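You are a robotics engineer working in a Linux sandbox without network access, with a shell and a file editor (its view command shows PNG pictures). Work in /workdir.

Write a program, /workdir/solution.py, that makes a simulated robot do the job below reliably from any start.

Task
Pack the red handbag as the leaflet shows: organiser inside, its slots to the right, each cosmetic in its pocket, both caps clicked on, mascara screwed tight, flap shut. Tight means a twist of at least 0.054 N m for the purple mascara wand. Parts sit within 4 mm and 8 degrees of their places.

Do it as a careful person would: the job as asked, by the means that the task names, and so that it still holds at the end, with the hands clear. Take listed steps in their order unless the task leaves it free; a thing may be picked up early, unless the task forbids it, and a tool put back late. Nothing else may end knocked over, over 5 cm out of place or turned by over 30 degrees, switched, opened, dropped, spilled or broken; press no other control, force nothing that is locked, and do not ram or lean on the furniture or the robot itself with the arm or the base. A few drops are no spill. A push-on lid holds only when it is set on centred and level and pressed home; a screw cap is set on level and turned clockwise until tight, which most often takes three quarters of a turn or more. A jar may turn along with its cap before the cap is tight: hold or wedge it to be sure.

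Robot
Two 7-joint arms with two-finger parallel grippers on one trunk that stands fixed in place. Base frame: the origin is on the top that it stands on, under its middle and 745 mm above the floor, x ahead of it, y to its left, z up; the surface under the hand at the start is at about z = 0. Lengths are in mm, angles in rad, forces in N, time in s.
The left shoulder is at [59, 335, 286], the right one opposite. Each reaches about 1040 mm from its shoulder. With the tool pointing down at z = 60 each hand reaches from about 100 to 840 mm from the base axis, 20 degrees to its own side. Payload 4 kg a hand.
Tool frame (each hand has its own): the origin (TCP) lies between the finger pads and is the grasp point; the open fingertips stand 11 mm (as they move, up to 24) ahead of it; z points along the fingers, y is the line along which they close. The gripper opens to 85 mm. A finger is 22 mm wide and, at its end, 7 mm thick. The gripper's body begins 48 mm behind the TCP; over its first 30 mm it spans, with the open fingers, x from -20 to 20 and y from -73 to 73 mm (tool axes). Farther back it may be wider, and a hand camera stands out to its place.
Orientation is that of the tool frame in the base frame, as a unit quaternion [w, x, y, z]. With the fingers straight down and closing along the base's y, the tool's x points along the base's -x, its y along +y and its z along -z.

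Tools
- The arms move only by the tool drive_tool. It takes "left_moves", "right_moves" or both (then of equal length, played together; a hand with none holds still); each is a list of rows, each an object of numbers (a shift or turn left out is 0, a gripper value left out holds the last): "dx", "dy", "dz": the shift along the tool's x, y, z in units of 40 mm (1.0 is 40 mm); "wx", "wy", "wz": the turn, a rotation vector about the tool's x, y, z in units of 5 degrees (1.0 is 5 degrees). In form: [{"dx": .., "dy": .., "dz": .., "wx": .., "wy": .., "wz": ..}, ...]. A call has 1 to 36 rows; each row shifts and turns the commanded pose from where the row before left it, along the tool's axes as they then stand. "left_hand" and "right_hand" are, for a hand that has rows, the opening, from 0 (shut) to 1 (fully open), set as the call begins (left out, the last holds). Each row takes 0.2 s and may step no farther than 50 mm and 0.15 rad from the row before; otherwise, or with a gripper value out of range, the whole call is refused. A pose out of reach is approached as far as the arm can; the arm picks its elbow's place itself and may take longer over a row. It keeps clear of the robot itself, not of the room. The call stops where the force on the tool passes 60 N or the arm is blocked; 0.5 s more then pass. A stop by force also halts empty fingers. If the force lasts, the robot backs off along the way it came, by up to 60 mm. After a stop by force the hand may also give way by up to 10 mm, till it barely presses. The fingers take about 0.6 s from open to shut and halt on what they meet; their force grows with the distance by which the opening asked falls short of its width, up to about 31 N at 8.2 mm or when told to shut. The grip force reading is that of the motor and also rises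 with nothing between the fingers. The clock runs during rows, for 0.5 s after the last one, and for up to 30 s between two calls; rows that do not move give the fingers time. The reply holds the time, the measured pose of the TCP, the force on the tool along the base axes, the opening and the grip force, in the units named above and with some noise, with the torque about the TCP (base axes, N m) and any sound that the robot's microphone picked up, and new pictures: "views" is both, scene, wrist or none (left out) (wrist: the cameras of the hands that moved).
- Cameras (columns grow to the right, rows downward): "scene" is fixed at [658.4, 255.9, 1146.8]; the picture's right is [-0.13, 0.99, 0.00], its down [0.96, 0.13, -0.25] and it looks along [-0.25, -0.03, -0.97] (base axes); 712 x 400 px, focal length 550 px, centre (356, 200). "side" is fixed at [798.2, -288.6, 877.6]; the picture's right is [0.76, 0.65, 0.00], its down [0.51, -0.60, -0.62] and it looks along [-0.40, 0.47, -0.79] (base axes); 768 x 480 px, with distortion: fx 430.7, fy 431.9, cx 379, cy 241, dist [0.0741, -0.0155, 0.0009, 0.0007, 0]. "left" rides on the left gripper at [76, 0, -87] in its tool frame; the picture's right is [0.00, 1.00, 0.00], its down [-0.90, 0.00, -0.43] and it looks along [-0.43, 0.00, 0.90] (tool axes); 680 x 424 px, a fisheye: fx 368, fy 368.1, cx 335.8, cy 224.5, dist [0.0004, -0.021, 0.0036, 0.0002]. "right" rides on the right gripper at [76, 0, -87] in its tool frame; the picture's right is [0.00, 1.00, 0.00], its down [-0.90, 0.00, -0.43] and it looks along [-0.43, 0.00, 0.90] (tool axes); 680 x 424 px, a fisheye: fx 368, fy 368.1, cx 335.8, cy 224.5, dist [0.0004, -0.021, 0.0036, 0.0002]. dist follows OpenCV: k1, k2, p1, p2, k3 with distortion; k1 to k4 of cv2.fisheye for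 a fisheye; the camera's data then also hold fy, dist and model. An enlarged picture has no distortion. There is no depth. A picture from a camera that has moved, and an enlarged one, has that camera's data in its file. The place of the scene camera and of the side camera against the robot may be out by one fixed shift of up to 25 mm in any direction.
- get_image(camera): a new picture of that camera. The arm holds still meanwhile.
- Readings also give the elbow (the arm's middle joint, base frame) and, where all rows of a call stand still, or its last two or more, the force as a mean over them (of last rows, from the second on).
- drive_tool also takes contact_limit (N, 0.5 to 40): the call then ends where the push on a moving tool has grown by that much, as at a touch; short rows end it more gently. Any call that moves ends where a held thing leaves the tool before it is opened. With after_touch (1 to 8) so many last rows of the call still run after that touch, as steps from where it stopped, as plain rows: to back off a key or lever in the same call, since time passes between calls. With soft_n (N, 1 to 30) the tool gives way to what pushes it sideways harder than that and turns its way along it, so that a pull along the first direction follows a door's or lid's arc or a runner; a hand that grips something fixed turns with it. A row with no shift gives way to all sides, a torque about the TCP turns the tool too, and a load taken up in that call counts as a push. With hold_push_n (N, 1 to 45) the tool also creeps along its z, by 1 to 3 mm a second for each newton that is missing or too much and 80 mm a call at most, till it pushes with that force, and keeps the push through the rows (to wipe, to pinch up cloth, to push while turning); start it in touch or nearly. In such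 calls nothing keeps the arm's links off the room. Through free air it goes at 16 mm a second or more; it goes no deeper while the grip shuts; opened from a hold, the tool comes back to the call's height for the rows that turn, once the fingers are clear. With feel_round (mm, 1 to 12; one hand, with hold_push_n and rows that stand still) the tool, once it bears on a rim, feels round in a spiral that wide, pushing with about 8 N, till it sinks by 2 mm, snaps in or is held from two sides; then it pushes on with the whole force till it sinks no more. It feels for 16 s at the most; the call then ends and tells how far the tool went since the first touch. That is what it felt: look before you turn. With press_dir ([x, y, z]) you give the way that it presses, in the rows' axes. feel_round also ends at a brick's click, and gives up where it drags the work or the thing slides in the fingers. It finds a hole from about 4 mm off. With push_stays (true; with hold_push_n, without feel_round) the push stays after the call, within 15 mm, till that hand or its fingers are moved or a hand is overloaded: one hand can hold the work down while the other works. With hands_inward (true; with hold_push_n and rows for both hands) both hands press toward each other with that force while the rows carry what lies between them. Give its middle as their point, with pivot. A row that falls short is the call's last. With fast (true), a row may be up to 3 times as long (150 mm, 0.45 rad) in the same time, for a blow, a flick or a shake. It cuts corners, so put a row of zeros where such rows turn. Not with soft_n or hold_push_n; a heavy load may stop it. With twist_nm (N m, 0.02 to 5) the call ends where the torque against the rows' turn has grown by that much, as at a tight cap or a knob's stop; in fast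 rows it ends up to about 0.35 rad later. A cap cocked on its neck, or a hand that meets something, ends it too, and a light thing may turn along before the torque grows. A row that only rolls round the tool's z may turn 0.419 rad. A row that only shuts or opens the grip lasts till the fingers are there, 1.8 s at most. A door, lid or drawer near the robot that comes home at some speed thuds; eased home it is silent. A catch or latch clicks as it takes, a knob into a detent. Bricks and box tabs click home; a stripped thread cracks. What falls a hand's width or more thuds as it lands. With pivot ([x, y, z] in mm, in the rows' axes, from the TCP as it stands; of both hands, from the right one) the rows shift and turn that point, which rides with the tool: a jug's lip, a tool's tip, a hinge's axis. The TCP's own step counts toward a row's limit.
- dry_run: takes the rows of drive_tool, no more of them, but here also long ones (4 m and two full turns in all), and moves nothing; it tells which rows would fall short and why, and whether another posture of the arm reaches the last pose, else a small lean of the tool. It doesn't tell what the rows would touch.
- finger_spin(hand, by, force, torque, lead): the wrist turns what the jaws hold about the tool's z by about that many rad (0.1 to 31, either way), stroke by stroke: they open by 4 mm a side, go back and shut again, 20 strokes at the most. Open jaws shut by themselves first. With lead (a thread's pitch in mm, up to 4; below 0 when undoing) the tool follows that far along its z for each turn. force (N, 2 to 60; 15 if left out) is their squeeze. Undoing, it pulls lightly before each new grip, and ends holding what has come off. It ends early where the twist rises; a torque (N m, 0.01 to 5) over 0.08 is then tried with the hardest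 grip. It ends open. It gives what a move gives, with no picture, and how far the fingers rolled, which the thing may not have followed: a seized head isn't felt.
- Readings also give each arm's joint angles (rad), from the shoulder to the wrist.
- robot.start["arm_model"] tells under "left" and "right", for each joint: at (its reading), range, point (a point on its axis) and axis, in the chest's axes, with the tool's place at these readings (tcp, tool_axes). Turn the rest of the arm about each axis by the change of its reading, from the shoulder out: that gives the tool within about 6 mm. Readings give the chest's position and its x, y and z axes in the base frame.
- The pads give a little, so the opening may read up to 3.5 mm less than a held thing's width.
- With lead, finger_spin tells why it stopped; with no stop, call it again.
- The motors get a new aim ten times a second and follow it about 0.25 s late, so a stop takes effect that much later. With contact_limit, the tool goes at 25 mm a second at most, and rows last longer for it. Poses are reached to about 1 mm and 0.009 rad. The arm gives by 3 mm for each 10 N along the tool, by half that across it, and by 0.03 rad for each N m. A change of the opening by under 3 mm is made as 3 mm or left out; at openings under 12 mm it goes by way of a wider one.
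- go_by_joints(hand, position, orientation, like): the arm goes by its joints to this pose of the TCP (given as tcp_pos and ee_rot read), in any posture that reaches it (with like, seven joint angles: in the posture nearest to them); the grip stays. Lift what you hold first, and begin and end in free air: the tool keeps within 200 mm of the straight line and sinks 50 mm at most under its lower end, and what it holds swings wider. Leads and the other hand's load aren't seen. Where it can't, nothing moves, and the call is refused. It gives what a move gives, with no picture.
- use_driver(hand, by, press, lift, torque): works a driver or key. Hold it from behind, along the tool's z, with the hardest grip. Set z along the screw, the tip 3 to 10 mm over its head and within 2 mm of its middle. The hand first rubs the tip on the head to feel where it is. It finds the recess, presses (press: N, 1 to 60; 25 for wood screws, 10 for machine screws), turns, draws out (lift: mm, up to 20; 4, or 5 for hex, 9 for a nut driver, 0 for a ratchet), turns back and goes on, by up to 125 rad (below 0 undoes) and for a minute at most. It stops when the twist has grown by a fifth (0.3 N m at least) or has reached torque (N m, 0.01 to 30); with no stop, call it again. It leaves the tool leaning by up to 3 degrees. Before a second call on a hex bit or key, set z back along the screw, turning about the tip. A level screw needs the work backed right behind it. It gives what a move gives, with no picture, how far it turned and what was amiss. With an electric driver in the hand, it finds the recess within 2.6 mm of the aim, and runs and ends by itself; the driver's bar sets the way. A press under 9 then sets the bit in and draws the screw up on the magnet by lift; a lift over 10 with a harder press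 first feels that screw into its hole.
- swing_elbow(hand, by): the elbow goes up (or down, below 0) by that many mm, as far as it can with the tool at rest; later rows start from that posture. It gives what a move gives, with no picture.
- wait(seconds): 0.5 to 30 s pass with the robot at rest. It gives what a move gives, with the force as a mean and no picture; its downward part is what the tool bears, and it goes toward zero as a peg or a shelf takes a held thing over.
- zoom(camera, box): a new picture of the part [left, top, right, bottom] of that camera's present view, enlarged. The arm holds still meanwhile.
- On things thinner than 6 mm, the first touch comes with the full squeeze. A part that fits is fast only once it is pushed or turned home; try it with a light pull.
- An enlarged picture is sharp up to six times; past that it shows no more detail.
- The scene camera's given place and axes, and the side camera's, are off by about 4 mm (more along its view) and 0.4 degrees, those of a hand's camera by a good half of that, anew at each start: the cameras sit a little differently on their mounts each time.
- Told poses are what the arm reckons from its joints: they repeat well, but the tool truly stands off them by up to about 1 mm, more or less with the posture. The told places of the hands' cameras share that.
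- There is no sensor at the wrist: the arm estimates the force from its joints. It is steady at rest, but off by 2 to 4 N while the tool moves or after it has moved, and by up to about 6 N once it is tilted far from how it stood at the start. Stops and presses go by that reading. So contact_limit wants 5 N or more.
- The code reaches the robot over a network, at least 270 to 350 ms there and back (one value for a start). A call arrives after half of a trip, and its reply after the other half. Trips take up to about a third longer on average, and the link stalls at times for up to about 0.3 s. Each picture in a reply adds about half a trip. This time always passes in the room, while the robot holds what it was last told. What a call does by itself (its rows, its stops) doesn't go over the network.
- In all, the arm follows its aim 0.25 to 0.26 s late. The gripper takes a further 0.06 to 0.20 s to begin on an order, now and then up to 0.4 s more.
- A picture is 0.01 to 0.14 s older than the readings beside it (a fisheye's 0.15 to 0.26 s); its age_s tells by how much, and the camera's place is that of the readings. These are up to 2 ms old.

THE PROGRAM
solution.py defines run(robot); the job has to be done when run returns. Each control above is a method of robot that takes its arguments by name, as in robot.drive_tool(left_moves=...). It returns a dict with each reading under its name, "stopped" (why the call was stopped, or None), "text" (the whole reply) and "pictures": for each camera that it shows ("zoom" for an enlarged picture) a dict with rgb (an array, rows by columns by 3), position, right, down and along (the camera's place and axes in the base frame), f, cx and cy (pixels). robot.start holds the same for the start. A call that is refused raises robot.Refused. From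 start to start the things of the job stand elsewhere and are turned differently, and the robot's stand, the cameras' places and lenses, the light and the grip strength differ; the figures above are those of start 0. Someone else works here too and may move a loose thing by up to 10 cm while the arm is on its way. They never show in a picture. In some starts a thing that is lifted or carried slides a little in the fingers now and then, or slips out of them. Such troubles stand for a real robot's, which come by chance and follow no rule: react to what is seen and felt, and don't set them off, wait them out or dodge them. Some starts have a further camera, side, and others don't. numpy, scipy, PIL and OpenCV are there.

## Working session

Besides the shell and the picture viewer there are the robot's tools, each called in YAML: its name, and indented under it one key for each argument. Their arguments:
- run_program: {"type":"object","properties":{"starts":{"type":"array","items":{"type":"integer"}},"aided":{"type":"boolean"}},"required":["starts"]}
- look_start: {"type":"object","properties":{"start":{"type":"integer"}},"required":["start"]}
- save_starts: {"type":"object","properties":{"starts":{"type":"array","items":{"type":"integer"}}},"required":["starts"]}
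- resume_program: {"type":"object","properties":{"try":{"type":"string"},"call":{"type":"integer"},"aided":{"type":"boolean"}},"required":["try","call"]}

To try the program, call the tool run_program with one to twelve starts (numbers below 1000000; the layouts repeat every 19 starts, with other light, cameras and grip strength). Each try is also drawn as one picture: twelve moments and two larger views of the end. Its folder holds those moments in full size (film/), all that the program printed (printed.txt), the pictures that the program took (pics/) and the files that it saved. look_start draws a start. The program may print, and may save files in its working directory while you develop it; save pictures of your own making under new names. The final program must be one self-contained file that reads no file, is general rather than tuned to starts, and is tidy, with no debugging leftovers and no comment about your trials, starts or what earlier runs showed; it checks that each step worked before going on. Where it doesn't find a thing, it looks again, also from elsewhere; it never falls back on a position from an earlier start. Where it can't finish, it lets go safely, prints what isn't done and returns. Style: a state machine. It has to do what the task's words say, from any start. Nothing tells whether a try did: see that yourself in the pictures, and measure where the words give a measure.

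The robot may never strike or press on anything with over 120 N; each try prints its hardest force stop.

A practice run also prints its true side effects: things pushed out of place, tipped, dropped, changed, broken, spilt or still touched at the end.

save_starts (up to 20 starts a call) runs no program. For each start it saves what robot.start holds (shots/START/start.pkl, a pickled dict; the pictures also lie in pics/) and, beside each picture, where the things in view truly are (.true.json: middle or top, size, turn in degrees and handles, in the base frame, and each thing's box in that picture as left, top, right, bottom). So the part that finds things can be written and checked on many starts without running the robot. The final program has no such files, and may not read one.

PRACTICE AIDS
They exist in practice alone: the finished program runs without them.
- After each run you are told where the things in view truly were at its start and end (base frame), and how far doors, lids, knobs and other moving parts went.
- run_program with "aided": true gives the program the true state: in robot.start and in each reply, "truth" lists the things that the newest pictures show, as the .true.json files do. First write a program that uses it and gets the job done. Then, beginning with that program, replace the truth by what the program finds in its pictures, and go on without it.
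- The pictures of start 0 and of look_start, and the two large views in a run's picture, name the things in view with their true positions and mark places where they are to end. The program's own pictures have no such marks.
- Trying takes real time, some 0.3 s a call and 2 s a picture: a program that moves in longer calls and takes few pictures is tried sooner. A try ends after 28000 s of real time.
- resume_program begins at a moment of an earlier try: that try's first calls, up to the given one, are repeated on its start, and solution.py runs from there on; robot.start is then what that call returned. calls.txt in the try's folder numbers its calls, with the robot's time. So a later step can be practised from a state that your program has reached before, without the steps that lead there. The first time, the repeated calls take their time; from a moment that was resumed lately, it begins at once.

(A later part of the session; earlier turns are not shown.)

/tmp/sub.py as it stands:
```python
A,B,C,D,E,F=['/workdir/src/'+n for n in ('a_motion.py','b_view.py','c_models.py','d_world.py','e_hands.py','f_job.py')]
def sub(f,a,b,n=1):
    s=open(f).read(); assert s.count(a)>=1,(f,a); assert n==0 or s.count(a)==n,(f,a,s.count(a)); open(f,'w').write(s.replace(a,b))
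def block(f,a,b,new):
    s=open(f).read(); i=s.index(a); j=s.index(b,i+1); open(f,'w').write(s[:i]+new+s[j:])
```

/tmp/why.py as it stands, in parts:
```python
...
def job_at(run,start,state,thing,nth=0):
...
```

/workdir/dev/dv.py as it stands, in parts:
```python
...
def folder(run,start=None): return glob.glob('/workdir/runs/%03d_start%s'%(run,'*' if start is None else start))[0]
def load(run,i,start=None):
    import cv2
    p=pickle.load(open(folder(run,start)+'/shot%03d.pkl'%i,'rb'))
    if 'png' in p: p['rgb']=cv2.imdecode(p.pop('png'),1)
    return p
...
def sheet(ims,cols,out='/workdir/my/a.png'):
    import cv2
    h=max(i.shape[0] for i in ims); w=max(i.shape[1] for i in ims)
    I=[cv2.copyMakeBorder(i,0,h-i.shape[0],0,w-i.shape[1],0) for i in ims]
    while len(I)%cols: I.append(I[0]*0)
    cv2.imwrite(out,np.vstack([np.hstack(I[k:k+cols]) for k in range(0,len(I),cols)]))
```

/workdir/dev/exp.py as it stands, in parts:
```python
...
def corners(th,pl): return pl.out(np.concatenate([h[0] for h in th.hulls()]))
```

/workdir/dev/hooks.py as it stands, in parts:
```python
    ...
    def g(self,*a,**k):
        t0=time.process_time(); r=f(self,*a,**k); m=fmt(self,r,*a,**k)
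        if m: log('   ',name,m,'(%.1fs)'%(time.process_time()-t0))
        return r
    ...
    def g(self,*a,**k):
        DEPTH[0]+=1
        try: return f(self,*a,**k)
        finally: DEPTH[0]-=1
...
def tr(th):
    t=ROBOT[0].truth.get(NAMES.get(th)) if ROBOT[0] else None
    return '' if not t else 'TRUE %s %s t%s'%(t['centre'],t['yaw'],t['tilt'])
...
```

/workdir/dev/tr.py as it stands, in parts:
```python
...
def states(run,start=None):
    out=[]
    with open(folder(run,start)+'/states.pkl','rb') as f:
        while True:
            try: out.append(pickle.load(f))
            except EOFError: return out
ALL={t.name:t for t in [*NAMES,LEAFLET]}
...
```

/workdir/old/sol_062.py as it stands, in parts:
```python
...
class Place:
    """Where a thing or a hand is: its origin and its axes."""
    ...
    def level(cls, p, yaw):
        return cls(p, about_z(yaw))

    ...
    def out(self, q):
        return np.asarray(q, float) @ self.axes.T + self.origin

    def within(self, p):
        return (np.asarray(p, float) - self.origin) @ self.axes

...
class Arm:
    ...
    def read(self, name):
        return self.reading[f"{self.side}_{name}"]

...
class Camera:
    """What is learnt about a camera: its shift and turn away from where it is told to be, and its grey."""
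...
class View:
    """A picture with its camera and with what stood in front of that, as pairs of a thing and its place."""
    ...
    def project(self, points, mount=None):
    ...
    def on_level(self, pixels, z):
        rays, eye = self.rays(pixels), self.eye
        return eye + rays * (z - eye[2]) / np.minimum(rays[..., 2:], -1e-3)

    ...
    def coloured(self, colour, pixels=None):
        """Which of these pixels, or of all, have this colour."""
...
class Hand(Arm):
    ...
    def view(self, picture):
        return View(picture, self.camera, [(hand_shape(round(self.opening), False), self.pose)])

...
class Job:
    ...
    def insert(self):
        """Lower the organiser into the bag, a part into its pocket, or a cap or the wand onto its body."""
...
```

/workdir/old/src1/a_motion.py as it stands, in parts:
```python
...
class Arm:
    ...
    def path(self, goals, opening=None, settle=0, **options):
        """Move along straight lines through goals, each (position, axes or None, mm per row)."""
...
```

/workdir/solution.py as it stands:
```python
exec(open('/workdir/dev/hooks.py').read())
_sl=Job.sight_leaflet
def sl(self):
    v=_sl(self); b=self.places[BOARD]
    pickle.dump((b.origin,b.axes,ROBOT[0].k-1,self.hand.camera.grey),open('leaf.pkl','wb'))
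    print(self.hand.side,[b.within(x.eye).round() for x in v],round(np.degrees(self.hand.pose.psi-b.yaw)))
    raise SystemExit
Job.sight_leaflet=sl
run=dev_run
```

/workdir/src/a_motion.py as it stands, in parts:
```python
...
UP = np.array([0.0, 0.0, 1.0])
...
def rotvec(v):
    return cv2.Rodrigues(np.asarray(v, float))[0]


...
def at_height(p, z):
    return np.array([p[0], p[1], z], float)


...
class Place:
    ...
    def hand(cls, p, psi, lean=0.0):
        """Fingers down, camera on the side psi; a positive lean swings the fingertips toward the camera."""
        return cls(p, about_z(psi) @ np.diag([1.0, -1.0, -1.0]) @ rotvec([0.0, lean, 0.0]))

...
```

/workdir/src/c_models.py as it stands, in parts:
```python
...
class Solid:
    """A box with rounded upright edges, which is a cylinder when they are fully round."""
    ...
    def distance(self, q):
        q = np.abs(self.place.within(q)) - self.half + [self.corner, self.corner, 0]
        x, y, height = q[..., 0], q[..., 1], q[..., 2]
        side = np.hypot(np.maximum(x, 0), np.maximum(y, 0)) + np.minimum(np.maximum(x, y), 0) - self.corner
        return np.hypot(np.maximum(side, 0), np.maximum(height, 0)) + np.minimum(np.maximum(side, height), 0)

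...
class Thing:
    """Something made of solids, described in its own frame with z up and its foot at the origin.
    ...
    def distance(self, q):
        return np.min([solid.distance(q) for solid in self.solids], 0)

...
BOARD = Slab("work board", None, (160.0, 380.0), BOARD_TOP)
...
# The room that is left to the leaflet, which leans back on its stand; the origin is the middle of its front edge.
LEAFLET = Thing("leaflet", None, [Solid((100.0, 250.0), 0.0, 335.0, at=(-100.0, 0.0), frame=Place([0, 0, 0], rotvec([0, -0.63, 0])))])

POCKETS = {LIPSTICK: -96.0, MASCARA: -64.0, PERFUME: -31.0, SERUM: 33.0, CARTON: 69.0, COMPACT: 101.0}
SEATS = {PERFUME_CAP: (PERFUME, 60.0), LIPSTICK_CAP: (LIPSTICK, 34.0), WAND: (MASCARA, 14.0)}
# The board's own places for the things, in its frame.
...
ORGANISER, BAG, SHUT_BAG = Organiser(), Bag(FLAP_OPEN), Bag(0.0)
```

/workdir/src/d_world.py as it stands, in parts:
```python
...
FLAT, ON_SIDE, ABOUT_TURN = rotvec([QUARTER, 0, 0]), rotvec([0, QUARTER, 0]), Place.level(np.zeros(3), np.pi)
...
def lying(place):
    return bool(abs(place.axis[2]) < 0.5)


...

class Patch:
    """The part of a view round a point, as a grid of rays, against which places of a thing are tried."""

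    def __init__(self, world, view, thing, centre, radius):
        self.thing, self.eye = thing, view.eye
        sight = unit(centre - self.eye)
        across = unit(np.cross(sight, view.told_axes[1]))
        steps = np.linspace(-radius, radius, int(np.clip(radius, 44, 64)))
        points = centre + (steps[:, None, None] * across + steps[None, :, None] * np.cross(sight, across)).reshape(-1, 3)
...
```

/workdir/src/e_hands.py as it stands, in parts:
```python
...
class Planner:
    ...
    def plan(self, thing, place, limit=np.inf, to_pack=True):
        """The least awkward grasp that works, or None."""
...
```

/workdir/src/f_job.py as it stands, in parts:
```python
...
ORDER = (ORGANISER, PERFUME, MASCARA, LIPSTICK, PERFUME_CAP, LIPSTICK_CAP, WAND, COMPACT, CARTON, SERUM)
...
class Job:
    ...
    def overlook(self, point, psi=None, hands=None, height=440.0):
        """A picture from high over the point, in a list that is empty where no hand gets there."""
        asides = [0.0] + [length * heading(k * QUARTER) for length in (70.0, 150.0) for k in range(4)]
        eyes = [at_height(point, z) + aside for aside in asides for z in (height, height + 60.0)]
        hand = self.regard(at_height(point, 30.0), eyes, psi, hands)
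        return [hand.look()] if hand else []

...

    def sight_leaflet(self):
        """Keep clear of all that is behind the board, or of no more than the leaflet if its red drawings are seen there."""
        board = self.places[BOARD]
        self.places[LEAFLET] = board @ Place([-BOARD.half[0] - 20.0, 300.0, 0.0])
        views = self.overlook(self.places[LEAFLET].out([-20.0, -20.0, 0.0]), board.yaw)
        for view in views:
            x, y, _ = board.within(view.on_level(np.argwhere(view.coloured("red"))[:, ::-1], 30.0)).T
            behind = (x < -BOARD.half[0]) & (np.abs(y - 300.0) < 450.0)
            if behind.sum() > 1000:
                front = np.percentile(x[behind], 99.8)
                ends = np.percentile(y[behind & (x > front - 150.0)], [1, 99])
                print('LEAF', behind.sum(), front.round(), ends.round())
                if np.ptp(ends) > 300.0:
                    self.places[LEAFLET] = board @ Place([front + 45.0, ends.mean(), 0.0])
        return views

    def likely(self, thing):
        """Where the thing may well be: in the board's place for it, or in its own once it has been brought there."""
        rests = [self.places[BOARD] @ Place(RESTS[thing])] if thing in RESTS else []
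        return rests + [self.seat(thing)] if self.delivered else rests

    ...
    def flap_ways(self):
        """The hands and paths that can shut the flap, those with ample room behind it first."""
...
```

run_program:
  starts: [171,174,175,176,178,180,181,184,186,170]
  aided: true

```text
start 171: the program ran to its end; ended at 44 s after 16 calls; force stops 0; side effects: none; picture: runs/064_start171/film.png
truly, at the start (base frame, mm): red handbag middle [355.0, 292.0, 80.0], turned 90.0 degrees; beige organiser middle [251.0, 34.0, 72.0], turned 90.0 degrees; gold lipstick middle [371.0, -38.0, 46.0], turned 90.0 degrees; purple mascara middle [371.0, 32.0, 41.0], turned 90.0 degrees; teal perfume spray middle [523.0, 239.0, 40.0], turned 43.0 degrees; orange serum bottle middle [415.0, 493.0, 69.0], turned 90.0 degrees; pink highlighter carton middle [305.0, 512.0, 46.0], turned 90.0 degrees; black blusher compact middle [305.0, 592.0, 40.0], turned 90.0 degrees; gold lipstick cap middle [463.0, -108.0, 10.0], turned 120.0 degrees; purple mascara wand middle [451.0, 33.0, 70.0], turned 90.0 degrees; teal perfume cap middle [451.0, 103.0, 35.0], turned 90.0 degrees; red handbag flap middle [245.0, 292.0, 163.0], turned to 172.0 degrees (shut 0.0, open 172.0); steel wand stand middle [451.0, 33.0, 49.0], turned 90.0 degrees; white work board middle [345.0, 292.0, 11.0], turned 90.0 degrees
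truly, at the end (base frame, mm): red handbag middle [355.0, 292.0, 80.0], turned 90.0 degrees; beige organiser middle [251.0, 34.0, 72.0], turned 90.0 degrees; gold lipstick middle [371.0, -38.0, 46.0], turned 90.0 degrees; purple mascara middle [371.0, 32.0, 41.0], turned 90.0 degrees; teal perfume spray middle [523.0, 239.0, 40.0], turned 43.0 degrees; orange serum bottle middle [415.0, 493.0, 69.0], turned 90.0 degrees; pink highlighter carton middle [305.0, 512.0, 46.0], turned 90.0 degrees; black blusher compact middle [305.0, 592.0, 40.0], turned 90.0 degrees; gold lipstick cap middle [463.0, -108.0, 10.0], turned 120.0 degrees; purple mascara wand middle [451.0, 33.0, 70.0], turned 90.0 degrees; teal perfume cap middle [451.0, 103.0, 35.0], turned 90.0 degrees; handbag leaflet middle [40.0, 615.0, 133.0], turned 81.0 degrees; red handbag flap middle [245.0, 292.0, 163.0], turned to 172.0 degrees (shut 0.0, open 172.0)
truly, parts that move: red handbag flap turns from 0 (shut) to 172 (open) degrees: 172 at the start, 172 to 172 on the way, 172 at the end
LEAF 15038 -210.0 [121. 641.]
left [array([-200.,  280.,  440.])] 0

start 174: the program ran to its end; ended at 36 s after 13 calls; force stops 0; side effects: none; picture: runs/064_start174/film.png
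truly, at the start (base frame, mm): red handbag middle [346.0, 328.0, 80.0], turned 88.0 degrees; beige organiser middle [232.0, 74.0, 72.0], turned 88.0 degrees; gold lipstick middle [417.0, -65.0, 36.0], turned -6.0 degrees; purple mascara middle [351.0, 68.0, 41.0], turned 88.0 degrees; teal perfume spray middle [354.0, 137.0, 50.0], turned 88.0 degrees; orange serum bottle middle [413.0, 526.0, 69.0], turned 88.0 degrees; pink highlighter carton middle [304.0, 550.0, 46.0], turned 88.0 degrees; black blusher compact middle [307.0, 630.0, 40.0], turned 88.0 degrees; gold lipstick cap middle [429.0, -5.0, 31.0], turned 88.0 degrees; purple mascara wand middle [431.0, 65.0, 70.0], turned 88.0 degrees; teal perfume cap middle [434.0, 135.0, 35.0], turned 88.0 degrees; steel wand stand middle [431.0, 65.0, 49.0], turned 88.0 degrees; red handbag flap middle [236.0, 332.0, 163.0], turned to 172.0 degrees (shut 0.0, open 172.0); white work board middle [336.0, 328.0, 11.0], turned 88.0 degrees
truly, at the end (base frame, mm): red handbag middle [346.0, 328.0, 80.0], turned 88.0 degrees; beige organiser middle [232.0, 74.0, 72.0], turned 88.0 degrees; gold lipstick middle [417.0, -65.0, 36.0], turned -6.0 degrees; purple mascara middle [351.0, 68.0, 41.0], turned 88.0 degrees; teal perfume spray middle [354.0, 137.0, 50.0], turned 88.0 degrees; orange serum bottle middle [413.0, 526.0, 69.0], turned 88.0 degrees; pink highlighter carton middle [304.0, 550.0, 46.0], turned 88.0 degrees; black blusher compact middle [307.0, 630.0, 40.0], turned 88.0 degrees; gold lipstick cap middle [429.0, -5.0, 31.0], turned 88.0 degrees; purple mascara wand middle [431.0, 65.0, 70.0], turned 88.0 degrees; teal perfume cap middle [434.0, 135.0, 35.0], turned 88.0 degrees; handbag leaflet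 middle [-34.0, 636.0, 133.0], turned 103.0 degrees; red handbag flap middle [236.0, 332.0, 163.0], turned to 172.0 degrees (shut 0.0, open 172.0)
truly, parts that move: red handbag flap turns from 0 (shut) to 172 (open) degrees: 172 at the start, 172 to 172 on the way, 172 at the end
LEAF 11551 -268.0 [110. 409.]
left [array([-199.,  282.,  438.])] 0

start 175: the program ran to its end; ended at 36 s after 13 calls; force stops 0; side effects: none; picture: runs/064_start175/film.png
truly, at the start (base frame, mm): red handbag middle [343.0, 327.0, 80.0], turned 88.0 degrees; beige organiser middle [230.0, 73.0, 72.0], turned 88.0 degrees; gold lipstick middle [546.0, 50.0, 9.0], turned 87.0 degrees; purple mascara middle [350.0, 67.0, 41.0], turned 88.0 degrees; teal perfume spray middle [352.0, 137.0, 50.0], turned 88.0 degrees; orange serum bottle middle [410.0, 525.0, 69.0], turned 88.0 degrees; pink highlighter carton middle [301.0, 549.0, 46.0], turned 88.0 degrees; black blusher compact middle [303.0, 629.0, 40.0], turned 88.0 degrees; gold lipstick cap middle [530.0, -73.0, 10.0], turned -127.0 degrees; purple mascara wand middle [430.0, 64.0, 70.0], turned 88.0 degrees; teal perfume cap middle [432.0, 134.0, 35.0], turned 88.0 degrees; red handbag flap middle [233.0, 331.0, 163.0], turned to 172.0 degrees (shut 0.0, open 172.0); steel wand stand middle [430.0, 64.0, 49.0], turned 88.0 degrees; white work board middle [333.0, 328.0, 11.0], turned 88.0 degrees
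truly, at the end (base frame, mm): red handbag middle [343.0, 327.0, 80.0], turned 88.0 degrees; beige organiser middle [230.0, 73.0, 72.0], turned 88.0 degrees; gold lipstick middle [546.0, 50.0, 9.0], turned 87.0 degrees; purple mascara middle [350.0, 67.0, 41.0], turned 88.0 degrees; teal perfume spray middle [352.0, 137.0, 50.0], turned 88.0 degrees; orange serum bottle middle [410.0, 525.0, 69.0], turned 88.0 degrees; pink highlighter carton middle [301.0, 549.0, 46.0], turned 88.0 degrees; black blusher compact middle [303.0, 629.0, 40.0], turned 88.0 degrees; gold lipstick cap middle [530.0, -73.0, 10.0], turned -127.0 degrees; purple mascara wand middle [430.0, 64.0, 70.0], turned 88.0 degrees; teal perfume cap middle [432.0, 134.0, 35.0], turned 88.0 degrees; handbag leaflet middle [-57.0, 621.0, 133.0], turned 96.0 degrees; red handbag flap middle [233.0, 331.0, 163.0], turned to 172.0 degrees (shut 0.0, open 172.0)
truly, parts that move: red handbag flap turns from 0 (shut) to 172 (open) degrees: 172 at the start, 172 to 172 on the way, 172 at the end
LEAF 9321 -301.0 [109. 422.]
left [array([-199.,  279.,  442.])] 0

start 176: the program ran to its end; ended at 36 s after 13 calls; force stops 0; side effects: none; picture: runs/064_start176/film.png
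truly, at the start (base frame, mm): red handbag middle [368.0, 296.0, 80.0], turned 91.0 degrees; beige organiser middle [270.0, 36.0, 72.0], turned 91.0 degrees; gold lipstick middle [192.0, 40.0, 36.0], turned -35.0 degrees; purple mascara middle [390.0, 37.0, 41.0], turned 91.0 degrees; teal perfume spray middle [138.0, 142.0, 11.0], turned 78.0 degrees; orange serum bottle middle [423.0, 498.0, 69.0], turned 91.0 degrees; pink highlighter carton middle [312.0, 515.0, 46.0], turned 91.0 degrees; black blusher compact middle [310.0, 595.0, 40.0], turned 91.0 degrees; gold lipstick cap middle [472.0, -31.0, 31.0], turned 91.0 degrees; purple mascara wand middle [470.0, 39.0, 70.0], turned 91.0 degrees; teal perfume cap middle [468.0, 109.0, 35.0], turned 91.0 degrees; red handbag flap middle [258.0, 293.0, 163.0], turned to 172.0 degrees (shut 0.0, open 172.0); steel wand stand middle [470.0, 39.0, 49.0], turned 91.0 degrees; white work board middle [358.0, 296.0, 11.0], turned 91.0 degrees
truly, at the end (base frame, mm): red handbag middle [368.0, 296.0, 80.0], turned 91.0 degrees; beige organiser middle [270.0, 36.0, 72.0], turned 91.0 degrees; gold lipstick middle [192.0, 40.0, 36.0], turned -35.0 degrees; purple mascara middle [390.0, 37.0, 41.0], turned 91.0 degrees; teal perfume spray middle [138.0, 142.0, 11.0], turned 78.0 degrees; orange serum bottle middle [423.0, 498.0, 69.0], turned 91.0 degrees; pink highlighter carton middle [312.0, 515.0, 46.0], turned 91.0 degrees; black blusher compact middle [310.0, 595.0, 40.0], turned 91.0 degrees; gold lipstick cap middle [472.0, -31.0, 31.0], turned 91.0 degrees; purple mascara wand middle [470.0, 39.0, 70.0], turned 91.0 degrees; teal perfume cap middle [468.0, 109.0, 35.0], turned 91.0 degrees; handbag leaflet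 middle [-3.0, 679.0, 133.0], turned 97.0 degrees; red handbag flap middle [258.0, 293.0, 163.0], turned to 172.0 degrees (shut 0.0, open 172.0)
truly, parts that move: red handbag flap turns from 0 (shut) to 172 (open) degrees: 172 at the start, 172 to 172 on the way, 172 at the end
LEAF 15635 -259.0 [167. 605.]
left [array([-198.,  279.,  440.])] 0

start 178: the program ran to its end; ended at 35 s after 13 calls; force stops 0; side effects: none; picture: runs/064_start178/film.png
truly, at the start (base frame, mm): red handbag middle [355.0, 301.0, 80.0], turned 88.0 degrees; beige organiser middle [239.0, 47.0, 72.0], turned 88.0 degrees; gold lipstick middle [516.0, 202.0, 36.0], turned 77.0 degrees; purple mascara middle [359.0, 41.0, 41.0], turned 88.0 degrees; teal perfume spray middle [362.0, 110.0, 50.0], turned 88.0 degrees; orange serum bottle middle [423.0, 498.0, 69.0], turned 88.0 degrees; pink highlighter carton middle [314.0, 523.0, 46.0], turned 88.0 degrees; black blusher compact middle [317.0, 603.0, 40.0], turned 88.0 degrees; gold lipstick cap middle [467.0, -111.0, 10.0], turned -64.0 degrees; purple mascara wand middle [439.0, 37.0, 70.0], turned 88.0 degrees; teal perfume cap middle [442.0, 107.0, 35.0], turned 88.0 degrees; red handbag flap middle [245.0, 305.0, 163.0], turned to 172.0 degrees (shut 0.0, open 172.0); steel wand stand middle [439.0, 37.0, 49.0], turned 88.0 degrees; white work board middle [345.0, 301.0, 11.0], turned 88.0 degrees
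truly, at the end (base frame, mm): red handbag middle [355.0, 301.0, 80.0], turned 88.0 degrees; beige organiser middle [239.0, 47.0, 72.0], turned 88.0 degrees; gold lipstick middle [516.0, 202.0, 36.0], turned 77.0 degrees; purple mascara middle [359.0, 41.0, 41.0], turned 88.0 degrees; teal perfume spray middle [362.0, 110.0, 50.0], turned 88.0 degrees; orange serum bottle middle [423.0, 498.0, 69.0], turned 88.0 degrees; pink highlighter carton middle [314.0, 523.0, 46.0], turned 88.0 degrees; black blusher compact middle [317.0, 603.0, 40.0], turned 88.0 degrees; gold lipstick cap middle [467.0, -111.0, 10.0], turned -64.0 degrees; purple mascara wand middle [439.0, 37.0, 70.0], turned 88.0 degrees; teal perfume cap middle [442.0, 107.0, 35.0], turned 88.0 degrees; handbag leaflet middle [-5.0, 634.0, 133.0], turned 74.0 degrees; red handbag flap middle [245.0, 305.0, 163.0], turned to 172.0 degrees (shut 0.0, open 172.0)
truly, parts that move: red handbag flap turns from 0 (shut) to 172 (open) degrees: 172 at the start, 172 to 172 on the way, 172 at the end
LEAF 15039 -254.0 [133. 618.]
left [array([-199.,  281.,  439.])] 0

start 180: the program ran to its end; ended at 44 s after 16 calls; force stops 0; side effects: none; picture: runs/064_start180/film.png
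truly, at the start (base frame, mm): red handbag middle [313.0, 305.0, 80.0], turned 89.0 degrees; beige organiser middle [201.0, 49.0, 72.0], turned 89.0 degrees; gold lipstick middle [320.0, -25.0, 46.0], turned 89.0 degrees; purple mascara middle [321.0, 45.0, 41.0], turned 89.0 degrees; teal perfume spray middle [323.0, 115.0, 50.0], turned 89.0 degrees; orange serum bottle middle [374.0, 504.0, 69.0], turned 89.0 degrees; pink highlighter carton middle [265.0, 526.0, 46.0], turned 89.0 degrees; black blusher compact middle [266.0, 606.0, 40.0], turned 89.0 degrees; gold lipstick cap middle [454.0, -90.0, 9.0], turned -81.0 degrees; purple mascara wand middle [401.0, 43.0, 70.0], turned 89.0 degrees; teal perfume cap middle [403.0, 113.0, 35.0], turned 89.0 degrees; red handbag flap middle [203.0, 308.0, 163.0], turned to 172.0 degrees (shut 0.0, open 172.0); white work board middle [301.0, 305.0, 11.0], turned 89.0 degrees
truly, at the end (base frame, mm): red handbag middle [313.0, 305.0, 80.0], turned 89.0 degrees; beige organiser middle [201.0, 49.0, 72.0], turned 89.0 degrees; gold lipstick middle [320.0, -25.0, 46.0], turned 89.0 degrees; purple mascara middle [321.0, 45.0, 41.0], turned 89.0 degrees; teal perfume spray middle [323.0, 115.0, 50.0], turned 89.0 degrees; orange serum bottle middle [374.0, 504.0, 69.0], turned 89.0 degrees; pink highlighter carton middle [265.0, 526.0, 46.0], turned 89.0 degrees; black blusher compact middle [266.0, 606.0, 40.0], turned 89.0 degrees; gold lipstick cap middle [454.0, -90.0, 9.0], turned -81.0 degrees; purple mascara wand middle [401.0, 43.0, 70.0], turned 89.0 degrees; teal perfume cap middle [403.0, 113.0, 35.0], turned 89.0 degrees; handbag leaflet middle [-85.0, 609.0, 133.0], turned 92.0 degrees; red handbag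 flap middle [203.0, 308.0, 163.0], turned to 172.0 degrees (shut 0.0, open 172.0)
truly, parts that move: red handbag flap turns from 0 (shut) to 172 (open) degrees: 172 at the start, 172 to 172 on the way, 172 at the end
LEAF 11792 -303.0 [109. 507.]
left [array([-201.,  281.,  438.])] 0

start 181: the program ran to its end; ended at 46 s after 16 calls; force stops 0; side effects: none; picture: runs/064_start181/film.png
truly, at the start (base frame, mm): red handbag middle [437.0, 191.0, 80.0], turned 44.0 degrees; beige organiser middle [178.0, 87.0, 72.0], turned 44.0 degrees; gold lipstick middle [210.0, -49.0, 46.0], turned 44.0 degrees; purple mascara middle [260.0, -1.0, 41.0], turned 44.0 degrees; teal perfume spray middle [300.0, 313.0, 40.0], turned -170.0 degrees; orange serum bottle middle [622.0, 287.0, 69.0], turned 44.0 degrees; pink highlighter carton middle [560.0, 380.0, 46.0], turned 44.0 degrees; black blusher compact middle [617.0, 435.0, 40.0], turned 44.0 degrees; gold lipstick cap middle [265.0, -107.0, 31.0], turned 44.0 degrees; purple mascara wand middle [316.0, -58.0, 70.0], turned 44.0 degrees; teal perfume cap middle [366.0, -10.0, 35.0], turned 44.0 degrees; red handbag flap middle [360.0, 270.0, 163.0], turned to 172.0 degrees (shut 0.0, open 172.0); steel wand stand middle [316.0, -58.0, 49.0], turned 44.0 degrees; white work board middle [430.0, 198.0, 11.0], turned 44.0 degrees; handbag leaflet middle [289.0, 597.0, 133.0], turned 50.0 degrees
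truly, at the end (base frame, mm): red handbag middle [437.0, 191.0, 80.0], turned 44.0 degrees; beige organiser middle [178.0, 87.0, 72.0], turned 44.0 degrees; gold lipstick middle [210.0, -49.0, 46.0], turned 44.0 degrees; purple mascara middle [260.0, -1.0, 41.0], turned 44.0 degrees; teal perfume spray middle [300.0, 313.0, 40.0], turned -170.0 degrees; orange serum bottle middle [622.0, 287.0, 69.0], turned 44.0 degrees; pink highlighter carton middle [560.0, 380.0, 46.0], turned 44.0 degrees; black blusher compact middle [617.0, 435.0, 40.0], turned 44.0 degrees; gold lipstick cap middle [265.0, -107.0, 31.0], turned 44.0 degrees; purple mascara wand middle [316.0, -58.0, 70.0], turned 44.0 degrees; teal perfume cap middle [366.0, -10.0, 35.0], turned 44.0 degrees; handbag leaflet middle [289.0, 597.0, 133.0], turned 50.0 degrees; red handbag flap middle [360.0, 270.0, 163.0], turned to 172.0 degrees (shut 0.0, open 172.0)
truly, parts that move: red handbag flap turns from 0 (shut) to 172 (open) degrees: 172 at the start, 172 to 172 on the way, 172 at the end
LEAF 11345 -291.0 [-129.  381.]
left [array([-200.,  279.,  440.])] 0

start 184: the program ran to its end; ended at 43 s after 15 calls; force stops 0; side effects: none; picture: runs/064_start184/film.png
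truly, at the start (base frame, mm): red handbag middle [360.0, 290.0, 80.0], turned 90.0 degrees; beige organiser middle [255.0, 32.0, 72.0], turned 90.0 degrees; gold lipstick middle [472.0, -101.0, 36.0], turned 47.0 degrees; purple mascara middle [375.0, 30.0, 41.0], turned 90.0 degrees; teal perfume spray middle [177.0, 55.0, 40.0], turned -115.0 degrees; orange serum bottle middle [420.0, 490.0, 69.0], turned 90.0 degrees; pink highlighter carton middle [310.0, 510.0, 46.0], turned 90.0 degrees; black blusher compact middle [310.0, 590.0, 40.0], turned 90.0 degrees; gold lipstick cap middle [525.0, -61.0, 9.0], turned 6.0 degrees; purple mascara wand middle [455.0, 30.0, 70.0], turned 90.0 degrees; teal perfume cap middle [455.0, 100.0, 35.0], turned 90.0 degrees; steel wand stand middle [455.0, 30.0, 49.0], turned 90.0 degrees; red handbag flap middle [250.0, 290.0, 163.0], turned to 172.0 degrees (shut 0.0, open 172.0); white work board middle [350.0, 290.0, 11.0], turned 90.0 degrees
truly, at the end (base frame, mm): red handbag middle [360.0, 290.0, 80.0], turned 90.0 degrees; beige organiser middle [255.0, 32.0, 72.0], turned 90.0 degrees; gold lipstick middle [472.0, -101.0, 36.0], turned 47.0 degrees; purple mascara middle [375.0, 30.0, 41.0], turned 90.0 degrees; teal perfume spray middle [177.0, 55.0, 40.0], turned -115.0 degrees; orange serum bottle middle [420.0, 490.0, 69.0], turned 90.0 degrees; pink highlighter carton middle [310.0, 510.0, 46.0], turned 90.0 degrees; black blusher compact middle [310.0, 590.0, 40.0], turned 90.0 degrees; gold lipstick cap middle [525.0, -61.0, 9.0], turned 6.0 degrees; purple mascara wand middle [455.0, 30.0, 70.0], turned 90.0 degrees; teal perfume cap middle [455.0, 100.0, 35.0], turned 90.0 degrees; handbag leaflet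 middle [-24.0, 667.0, 133.0], turned 71.0 degrees; red handbag flap middle [250.0, 290.0, 163.0], turned to 172.0 degrees (shut 0.0, open 172.0)
truly, parts that move: red handbag flap turns from 0 (shut) to 172 (open) degrees: 172 at the start, 172 to 172 on the way, 172 at the end
LEAF 13308 -252.0 [186. 712.]
left [array([-200.,  281.,  441.])] 0

start 186: the program ran to its end; ended at 46 s after 17 calls; force stops 0; side effects: none; picture: runs/064_start186/film.png
truly, at the start (base frame, mm): red handbag middle [315.0, 307.0, 80.0], turned 92.0 degrees; beige organiser middle [218.0, 45.0, 72.0], turned 92.0 degrees; gold lipstick middle [340.0, -23.0, 46.0], turned 92.0 degrees; purple mascara middle [338.0, 47.0, 41.0], turned 92.0 degrees; teal perfume spray middle [105.0, 89.0, 11.0], turned -106.0 degrees; orange serum bottle middle [369.0, 508.0, 69.0], turned 92.0 degrees; pink highlighter carton middle [258.0, 525.0, 46.0], turned 92.0 degrees; black blusher compact middle [256.0, 605.0, 40.0], turned 92.0 degrees; gold lipstick cap middle [420.0, -20.0, 31.0], turned 92.0 degrees; purple mascara wand middle [418.0, 50.0, 70.0], turned 92.0 degrees; teal perfume cap middle [416.0, 120.0, 35.0], turned 92.0 degrees; red handbag flap middle [205.0, 303.0, 163.0], turned to 172.0 degrees (shut 0.0, open 172.0); white work board middle [305.0, 306.0, 11.0], turned 92.0 degrees
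truly, at the end (base frame, mm): red handbag middle [315.0, 307.0, 80.0], turned 92.0 degrees; beige organiser middle [218.0, 45.0, 72.0], turned 92.0 degrees; gold lipstick middle [340.0, -23.0, 46.0], turned 92.0 degrees; purple mascara middle [338.0, 47.0, 41.0], turned 92.0 degrees; teal perfume spray middle [105.0, 89.0, 11.0], turned -106.0 degrees; orange serum bottle middle [369.0, 508.0, 69.0], turned 92.0 degrees; pink highlighter carton middle [258.0, 525.0, 46.0], turned 92.0 degrees; black blusher compact middle [256.0, 605.0, 40.0], turned 92.0 degrees; gold lipstick cap middle [420.0, -20.0, 31.0], turned 92.0 degrees; purple mascara wand middle [418.0, 50.0, 70.0], turned 92.0 degrees; teal perfume cap middle [416.0, 120.0, 35.0], turned 92.0 degrees; handbag leaflet middle [-49.0, 632.0, 133.0], turned 85.0 degrees; red handbag flap middle [205.0, 303.0, 163.0], turned to 172.0 degrees (shut 0.0, open 172.0)
truly, parts that move: red handbag flap turns from 0 (shut) to 172 (open) degrees: 172 at the start, 172 to 172 on the way, 172 at the end
LEAF 15419 -255.0 [134. 641.]
left [array([-200.,  280.,  440.])] 0

start 170: the program ran to its end; ended at 41 s after 15 calls; force stops 0; side effects: none; picture: runs/064_start170/film.png
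truly, at the start (base frame, mm): red handbag middle [360.0, 290.0, 80.0], turned 90.0 degrees; beige organiser middle [255.0, 32.0, 72.0], turned 90.0 degrees; gold lipstick middle [473.0, -105.0, 36.0], turned -103.0 degrees; purple mascara middle [375.0, 30.0, 41.0], turned 90.0 degrees; teal perfume spray middle [145.0, 258.0, 11.0], turned -88.0 degrees; orange serum bottle middle [420.0, 490.0, 69.0], turned 90.0 degrees; pink highlighter carton middle [310.0, 510.0, 46.0], turned 90.0 degrees; black blusher compact middle [310.0, 590.0, 40.0], turned 90.0 degrees; gold lipstick cap middle [528.0, -51.0, 10.0], turned -160.0 degrees; purple mascara wand middle [455.0, 30.0, 70.0], turned 90.0 degrees; teal perfume cap middle [455.0, 100.0, 35.0], turned 90.0 degrees; steel wand stand middle [455.0, 30.0, 49.0], turned 90.0 degrees; red handbag flap middle [250.0, 290.0, 163.0], turned to 172.0 degrees (shut 0.0, open 172.0); white work board middle [350.0, 290.0, 11.0], turned 90.0 degrees
truly, at the end (base frame, mm): red handbag middle [360.0, 290.0, 80.0], turned 90.0 degrees; beige organiser middle [255.0, 32.0, 72.0], turned 90.0 degrees; gold lipstick middle [473.0, -105.0, 36.0], turned -103.0 degrees; purple mascara middle [375.0, 30.0, 41.0], turned 90.0 degrees; teal perfume spray middle [145.0, 258.0, 11.0], turned -88.0 degrees; orange serum bottle middle [420.0, 490.0, 69.0], turned 90.0 degrees; pink highlighter carton middle [310.0, 510.0, 46.0], turned 90.0 degrees; black blusher compact middle [310.0, 590.0, 40.0], turned 90.0 degrees; gold lipstick cap middle [528.0, -51.0, 10.0], turned -160.0 degrees; purple mascara wand middle [455.0, 30.0, 70.0], turned 90.0 degrees; teal perfume cap middle [455.0, 100.0, 35.0], turned 90.0 degrees;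 handbag leaflet middle [29.0, 620.0, 133.0], turned 82.0 degrees; red handbag flap middle [250.0, 290.0, 163.0], turned to 172.0 degrees (shut 0.0, open 172.0)
truly, parts that move: red handbag flap turns from 0 (shut) to 172 (open) degrees: 172 at the start, 172 to 172 on the way, 172 at the end
LEAF 15793 -228.0 [126. 651.]
left [array([-199.,  279.,  440.])] 0
```

```bash
cd /workdir && cp old/sol_062.py solution.py; cat > /tmp/leaf2.py <<'E'
import sys; sys.path.insert(0,'/workdir/dev')
exec(open('/workdir/dev/tr.py').read())
L=pickle.load(open('/tmp/leaf.pkl','rb')); ims=[]
for s in (171, 174, 175, 176, 178, 180, 181, 184, 186, 170):
    o,a,k,grey=pickle.load(open(folder(64,s)+'/leaf.pkl','rb')); board=Place(o,a); p=load(64,k,s)
    cam=Camera(p); cam.grey=grey; view=View(p,cam)
    c,yaw=L[s%19][:2]; T=Place.level([*c,0],np.radians(yaw))@Place([96.5,0,0]); corners=T.out([[0,-210,0],[0,210,0]])
    px=np.argwhere(view.coloured("red"))[:,::-1]
    P=board.within(view.on_level(px,30.0)); x,y,_=P.T; behind=(x<-160)&(abs(y-300)<450)
    front=np.percentile(x[behind],99.8); out=[]
    for depth in (60,90,120,150):
        ends=np.percentile(y[behind&(x>front-depth)],[1,99]); out.append('%4.0f (%3.0f)'%(ends.mean()-T.origin[1],np.ptp(ends)))
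    print(s,'yaw %3d'%yaw,'corner-front %.0f'%(corners[:,0].max()-front),'y err',*out)
    im=p['rgb'][...,::-1].copy(); im[px[behind,1],px[behind,0]]=(0,255,0)
    for q in view.project(board.out(corners)): cv2.circle(im,tuple(int(v) for v in q),4,(255,0,0),-1)
    ims.append(cv2.resize(im,(400,250)))
sheet(ims,4)
E
python3 /tmp/leaf2.py
```

```text
171 yaw  -9 corner-front 33 y err   41 (345)   12 (400)   63 (502)   73 (520)
174 yaw  15 corner-front 35 y err  -95 (221)  -59 (290)  -70 (318)  -60 (299)
175 yaw   8 corner-front 26 y err  -19 (289)  -16 (293)  -18 (296)  -27 (313)
176 yaw   6 corner-front 23 y err    7 (393)   11 (400)   -9 (434)  -13 (438)
178 yaw -14 corner-front 37 y err   86 (250)   40 (337)   21 (372)   78 (485)
180 yaw   3 corner-front 20 y err   19 (374)   19 (373)   16 (380)    6 (398)
181 yaw   6 corner-front 24 y err   -8 (401)   -6 (403)  -43 (476)  -60 (509)
184 yaw -19 corner-front 38 y err  134 (180)   85 (272)   51 (336)  103 (526)
186 yaw  -7 corner-front 34 y err   21 (378)   10 (398)   12 (402)   61 (507)
170 yaw  -8 corner-front 31 y err   34 (356)    9 (403)   14 (412)   72 (525)
```

View /workdir/my/a.png

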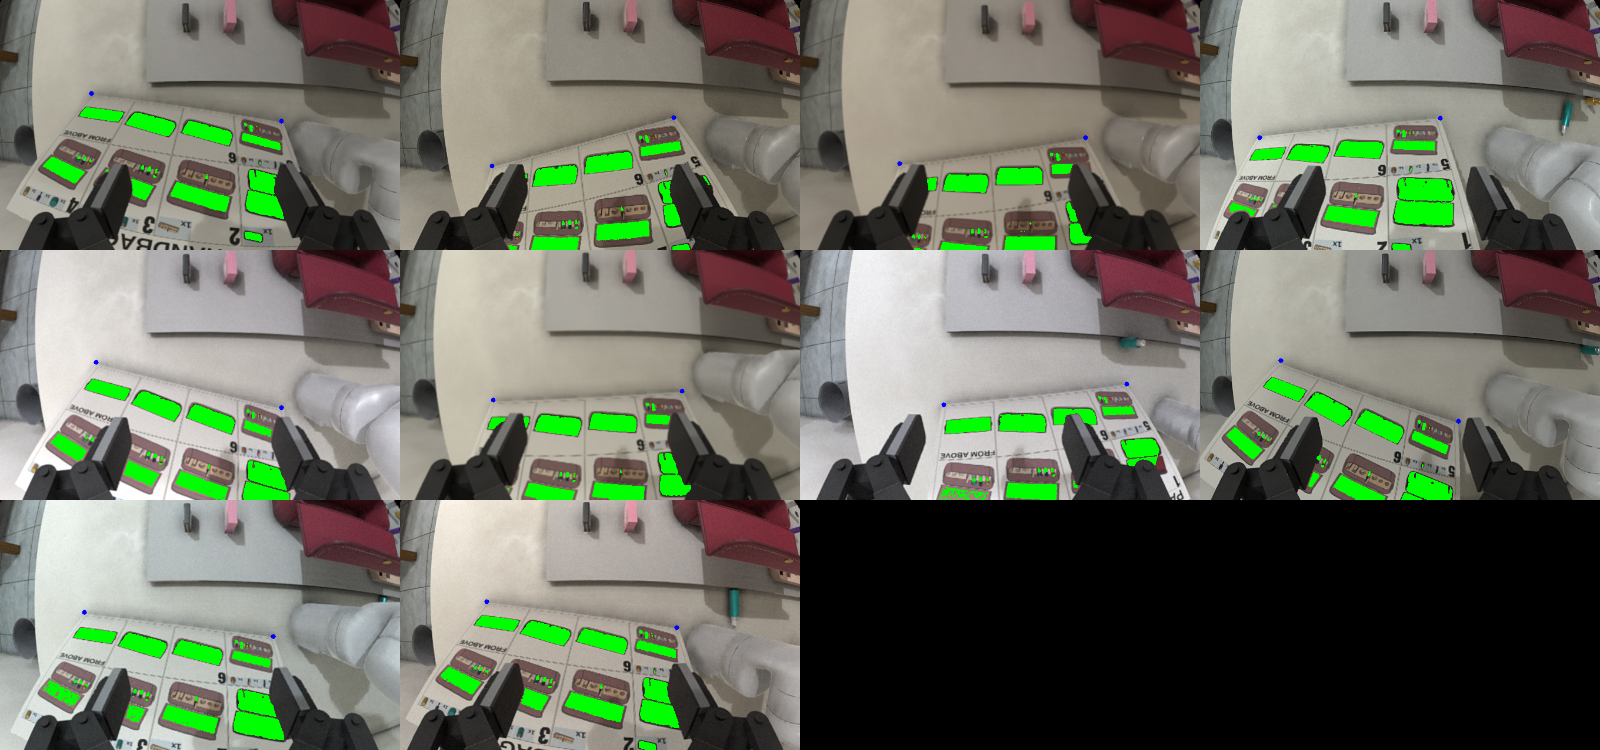

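```bash
cd /workdir && python3 - <<'E'
exec(open('/tmp/sub.py').read())
block(F,"    def sight_leaflet(self):","    def likely(self, thing):",'''    def sight_leaflet(self):
        """Keep clear of the leaflet or, if it can't be made out, of all that is behind that end of the board."""
        board = self.places[BOARD]
        behind = self.places[LEAFLET] = board @ Place([-BOARD.half[0] - 20.0, 300.0, 0.0])
        views = self.overlook(behind.out([-20.0, -20.0, 0.0]), board.yaw)
        for view in views:
            self.places[LEAFLET] = leaflet_foot(view, behind) or behind
        return views

''')
sub(D,'''class Patch:''','''def leaflet_foot(view, about):
    """The place of the leaflet, told from the lowest row of the red drawings behind this place; or None."""
    points = view.on_level(np.argwhere(view.coloured("red"))[:, ::-1], 30.0)
    points = points[(about.within(points)[:, 0] < 0.0) & (np.abs(about.within(points)[:, 1]) < 450.0)]
    if len(points) < 1000:
        return None
    frames = [Place.level(at_height(points.mean(0), 0.0), about.yaw + turn) for turn in np.radians(np.arange(-30, 31))]
    fronts = [np.percentile(frame.within(points)[:, 0], 99.5) for frame in frames]
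    frame = frames[np.argmin(fronts)]
    x, y, _ = frame.within(points).T
    ends = np.percentile(y[x > min(fronts) - 70.0], [1, 99])
    return frame @ Place([min(fronts) + 35.0, ends.mean(), 0.0]) if np.ptp(ends) > 250.0 else None


class Patch:''')
block(C,"LEAFLET = ","\nPOCKETS = ",'''LEAFLET = Thing("leaflet", None, [Solid((100.0, 260.0), 0.0, 340.0, 0.0, None, (-100.0, 0.0), Place(0 * UP, rotvec([0, -0.63, 0])))])
''')
E
cat > /tmp/leaf3.py <<'E'
import sys; sys.path.insert(0,'/workdir/dev')
exec(open('/workdir/dev/tr.py').read())
L=pickle.load(open('/tmp/leaf.pkl','rb')); ims=[]
for s in (171, 174, 175, 176, 178, 180, 181, 184, 186, 170):
    o,a,k,grey=pickle.load(open(folder(64,s)+'/leaf.pkl','rb')); board=Place(o,a); p=load(64,k,s)
    cam=Camera(p); cam.grey=grey; view=View(p,cam)
    c,yaw=L[s%19][:2]; T=board@Place.level([*c,0],np.radians(yaw))@Place([96.5,0,0]); corners=T.out([[0,-210,0],[0,210,0],[-193,-210,265],[-193,210,265]])
    f=leaflet_foot(view,board@Place([-180,300,0]))
    print(s,f and ('yaw err %.0f'%np.degrees(f.yaw-T.yaw),f.within(corners[:2])[:,:2].round().tolist(),LEAFLET.distance(f.within(corners)).round()))
E
python3 /tmp/leaf3.py; awk 'length>130{print FILENAME": "FNR": "length}' src/*.py
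```

```text
171 ('yaw err 0', [[-9.0, -215.0], [-9.0, 205.0]], array([-5., -5., -7., -7.]))
174 ('yaw err 2', [[-20.0, -167.0], [-6.0, 253.0]], array([-12.,  -3.,  -0.,  -0.]))
175 ('yaw err 3', [[-22.0, -203.0], [0.0, 217.0]], array([-13.,   0.,   1.,   0.]))
176 ('yaw err 0', [[-15.0, -225.0], [-15.0, 195.0]], array([-9., -9., -3., -3.]))
178 ('yaw err 1', [[-12.0, -220.0], [-4.0, 200.0]], array([-7., -3., -5., -3.]))
180 ('yaw err 2', [[-18.0, -233.0], [-3.0, 187.0]], array([-10.,  -2.,  -2.,  -2.]))
181 ('yaw err 0', [[-12.0, -209.0], [-12.0, 211.0]], array([-7., -7., -5., -5.]))
184 ('yaw err 2', [[-15.0, -221.0], [-1.0, 199.0]], array([-9., -0., -3., -0.]))
186 ('yaw err 1', [[-13.0, -215.0], [-6.0, 205.0]], array([-8., -3., -4., -5.]))
170 ('yaw err 1', [[-16.0, -214.0], [-8.0, 206.0]], array([-9., -5., -3., -6.]))
src/c_models.py: 142: 133
```

```bash
cd /workdir && python3 - <<'E'
exec(open('/tmp/sub.py').read())
sub(D,"min(fronts) + 35.0","min(fronts) + 42.0")
block(C,"LEAFLET = ","\nPOCKETS = ",'''LEAFLET = Thing("leaflet", None, [Solid((100.0, 260.0), 0.0, 340.0, at=(-100, 0), frame=Place(0 * UP, rotvec([0, -0.63, 0])))])
''')
E
cat > /tmp/marg2.py <<'E'
exec(open('/tmp/why.py').read().split("if __name__")[0])
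L=pickle.load(open('/tmp/leaf.pkl','rb')); rng=np.random.default_rng(0)
part=int(sys.argv[1])
for lay in range(part,19,2):
    for d in sorted(glob.glob('/workdir/runs/0[45]*_start*')+glob.glob('/workdir/runs/060_start*'),reverse=True):
        s=int(d.split('start')[1]); run=int(d[14:17])
        if s%19!=lay or run in (58,59) or not os.path.exists(d+'/states.pkl') or not os.path.exists(d+'/start.pkl'): continue
        if 'hooks.py' not in open(d+'/solution.py').read() or len(open(d+'/solution.py').read())>200: continue
        S=states(run,s)
        if any(x['state']=='latch' for x in S): break
    else: print(lay,'no run'); continue
    out=[]
    for name in [t.name for t in ORDER]:
        J=job_at(run,s,'grasp',name,0); th=ALL[name]; pl0=J.places[th]; board=J.places[BOARD]
        c,yaw=L[lay][:2]; J.places[LEAFLET]=board@Place.level([*c,0],np.radians(yaw))@Place([96.5+22,0,0])
        if isinstance(th,Slab) and np.cos(pl0.yaw-J.places[BAG].yaw)<0: pl0=pl0@ABOUT_TURN
        g0=J.planner.plan(th,pl0); costs=[]
        far=g0 is None or g0.cost>0.05
        for dx,dy in ((4,0),(-4,0),(0,4),(0,-4),(3,3),(-3,3),(3,-3),(-3,-3)) if far else ((2,2),(-2,-2),(2,-2),(-2,2)):
            m=pl0.out(th.middle); t=Place.level(m+[dx,dy,0],rng.normal()*.04*lying(pl0))@Place(-m)
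            pl=J.places[th]=t@pl0; g=J.planner.plan(th,pl); costs.append(np.inf if g is None else g.cost)
        if max(costs)>0.3: out.append('%s %s%.1f [%.1f..%.1f]'%(name,g0.hand.side[0] if g0 else '',g0.cost if g0 else np.inf,min(costs),max(costs)))
    rooms=[]
    for dx in (-4,0,4):
        J=job_at(run,s,'shut',None,0); J.places[LEAFLET]=board@Place.level([*c,0],np.radians(yaw))@Place([96.5+22,0,0]); J.places[BAG]=J.places[BAG]@Place([dx,0,0])
        rooms.append(len(J.flap_ways()))
    print(lay,run,s,'; '.join(out),'| flap ways',rooms,flush=True)
E
(OMP_NUM_THREADS=1 python3 /tmp/marg2.py 0 > /tmp/m0.txt 2>&1 & OMP_NUM_THREADS=1 python3 /tmp/marg2.py 1 > /tmp/m1.txt 2>&1; wait); cat /tmp/m0.txt /tmp/m1.txt | sort -n
```

```text
    J=job_at(run,s,'grasp',name,0); th=ALL[name]; pl0=J.places[th]; board=J.places[BOARD]
    J=job_at(run,s,'grasp',name,0); th=ALL[name]; pl0=J.places[th]; board=J.places[BOARD]
  File "/tmp/marg2.py", line 14, in <module>
  File "/tmp/marg2.py", line 14, in <module>
  File "<string>", line 8, in job_at
  File "<string>", line 8, in job_at
0 53 114 lipstick cap l5.2 [5.0..5.4] | flap ways [5, 5, 5]
IndexError: list index out of range
IndexError: list index out of range
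Traceback (most recent call last):
Traceback (most recent call last):
1 53 115  | flap ways [5, 5, 5]
2 60 154 lipstick cap l5.8 [5.3..inf] | flap ways [5, 4, 4]
```

```bash
cd /workdir && python3 - <<'E'
s=open('/tmp/marg2.py').read()
s=s.replace("if any(x['state']=='latch' for x in S): break","if any(x['state']=='shut' and x['thing'] is None for x in S) and all(any(x['state']=='grasp' and x['thing']==t.name for x in S) for t in ORDER): break")
s=s.replace("""        if 'hooks.py' not in open(d+'/solution.py').read() or len(open(d+'/solution.py').read())>200: continue\n""","")
s=s.replace("'%s %s%.1f [%.1f..%.1f]'%(name,g0.hand.side[0] if g0 else '',g0.cost if g0 else np.inf,min(costs),max(costs))","'%s %s%.1f [%.1f..%.1f]%s'%(name,g0.hand.side[0] if g0 else '',g0.cost if g0 else np.inf,min(costs),max(costs),' NONE x%d'%np.isinf(costs).sum() if np.isinf(costs).any() else '')")
open('/tmp/marg2.py','w').write(s)
E
(OMP_NUM_THREADS=1 python3 /tmp/marg2.py 0 > /tmp/m0.txt 2>&1 & OMP_NUM_THREADS=1 python3 /tmp/marg2.py 1 > /tmp/m1.txt 2>&1; wait); cat /tmp/m0.txt /tmp/m1.txt | sort -n
```

```text
0 53 114 lipstick cap l5.2 [5.0..5.4] | flap ways [5, 5, 5]
1 53 115  | flap ways [5, 5, 5]
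2 60 154 lipstick cap l5.8 [5.3..inf] NONE x2 | flap ways [5, 4, 4]
3 55 3  | flap ways [2, 2, 2]
4 55 4 lipstick l2.6 [2.6..5.0]; lipstick cap l2.0 [2.0..2.0] | flap ways [2, 2, 2]
5 60 157 perfume r3.5 [3.5..3.5] | flap ways [6, 6, 6]
6 53 120  | flap ways [3, 3, 4]
7 60 159 lipstick cap l4.8 [2.8..5.0] | flap ways [4, 4, 5]
8 60 160  | flap ways [3, 3, 3]
9 60 161 lipstick cap l5.0 [5.0..5.4] | flap ways [2, 2, 2]
10 60 162 perfume l2.7 [2.7..2.7] | flap ways [7, 7, 7]
11 47 106  | flap ways [2, 2, 3]
12 60 164 lipstick cap l5.1 [5.0..5.4] | flap ways [5, 6, 6]
13 60 165 lipstick cap l5.5 [5.2..6.6] | flap ways [5, 6, 6]
14 46 90  | flap ways [4, 4, 5]
15 47 110 perfume l5.6 [5.6..5.6] | flap ways [2, 3, 3]
16 53 111 lipstick cap l5.5 [5.3..6.5] | flap ways [4, 5, 5]
17 53 112  | flap ways [5, 5, 5]
18 55 113 perfume r5.0 [4.4..8.7]; lipstick cap l5.8 [3.8..inf] NONE x2 | flap ways [4, 4, 5]
```

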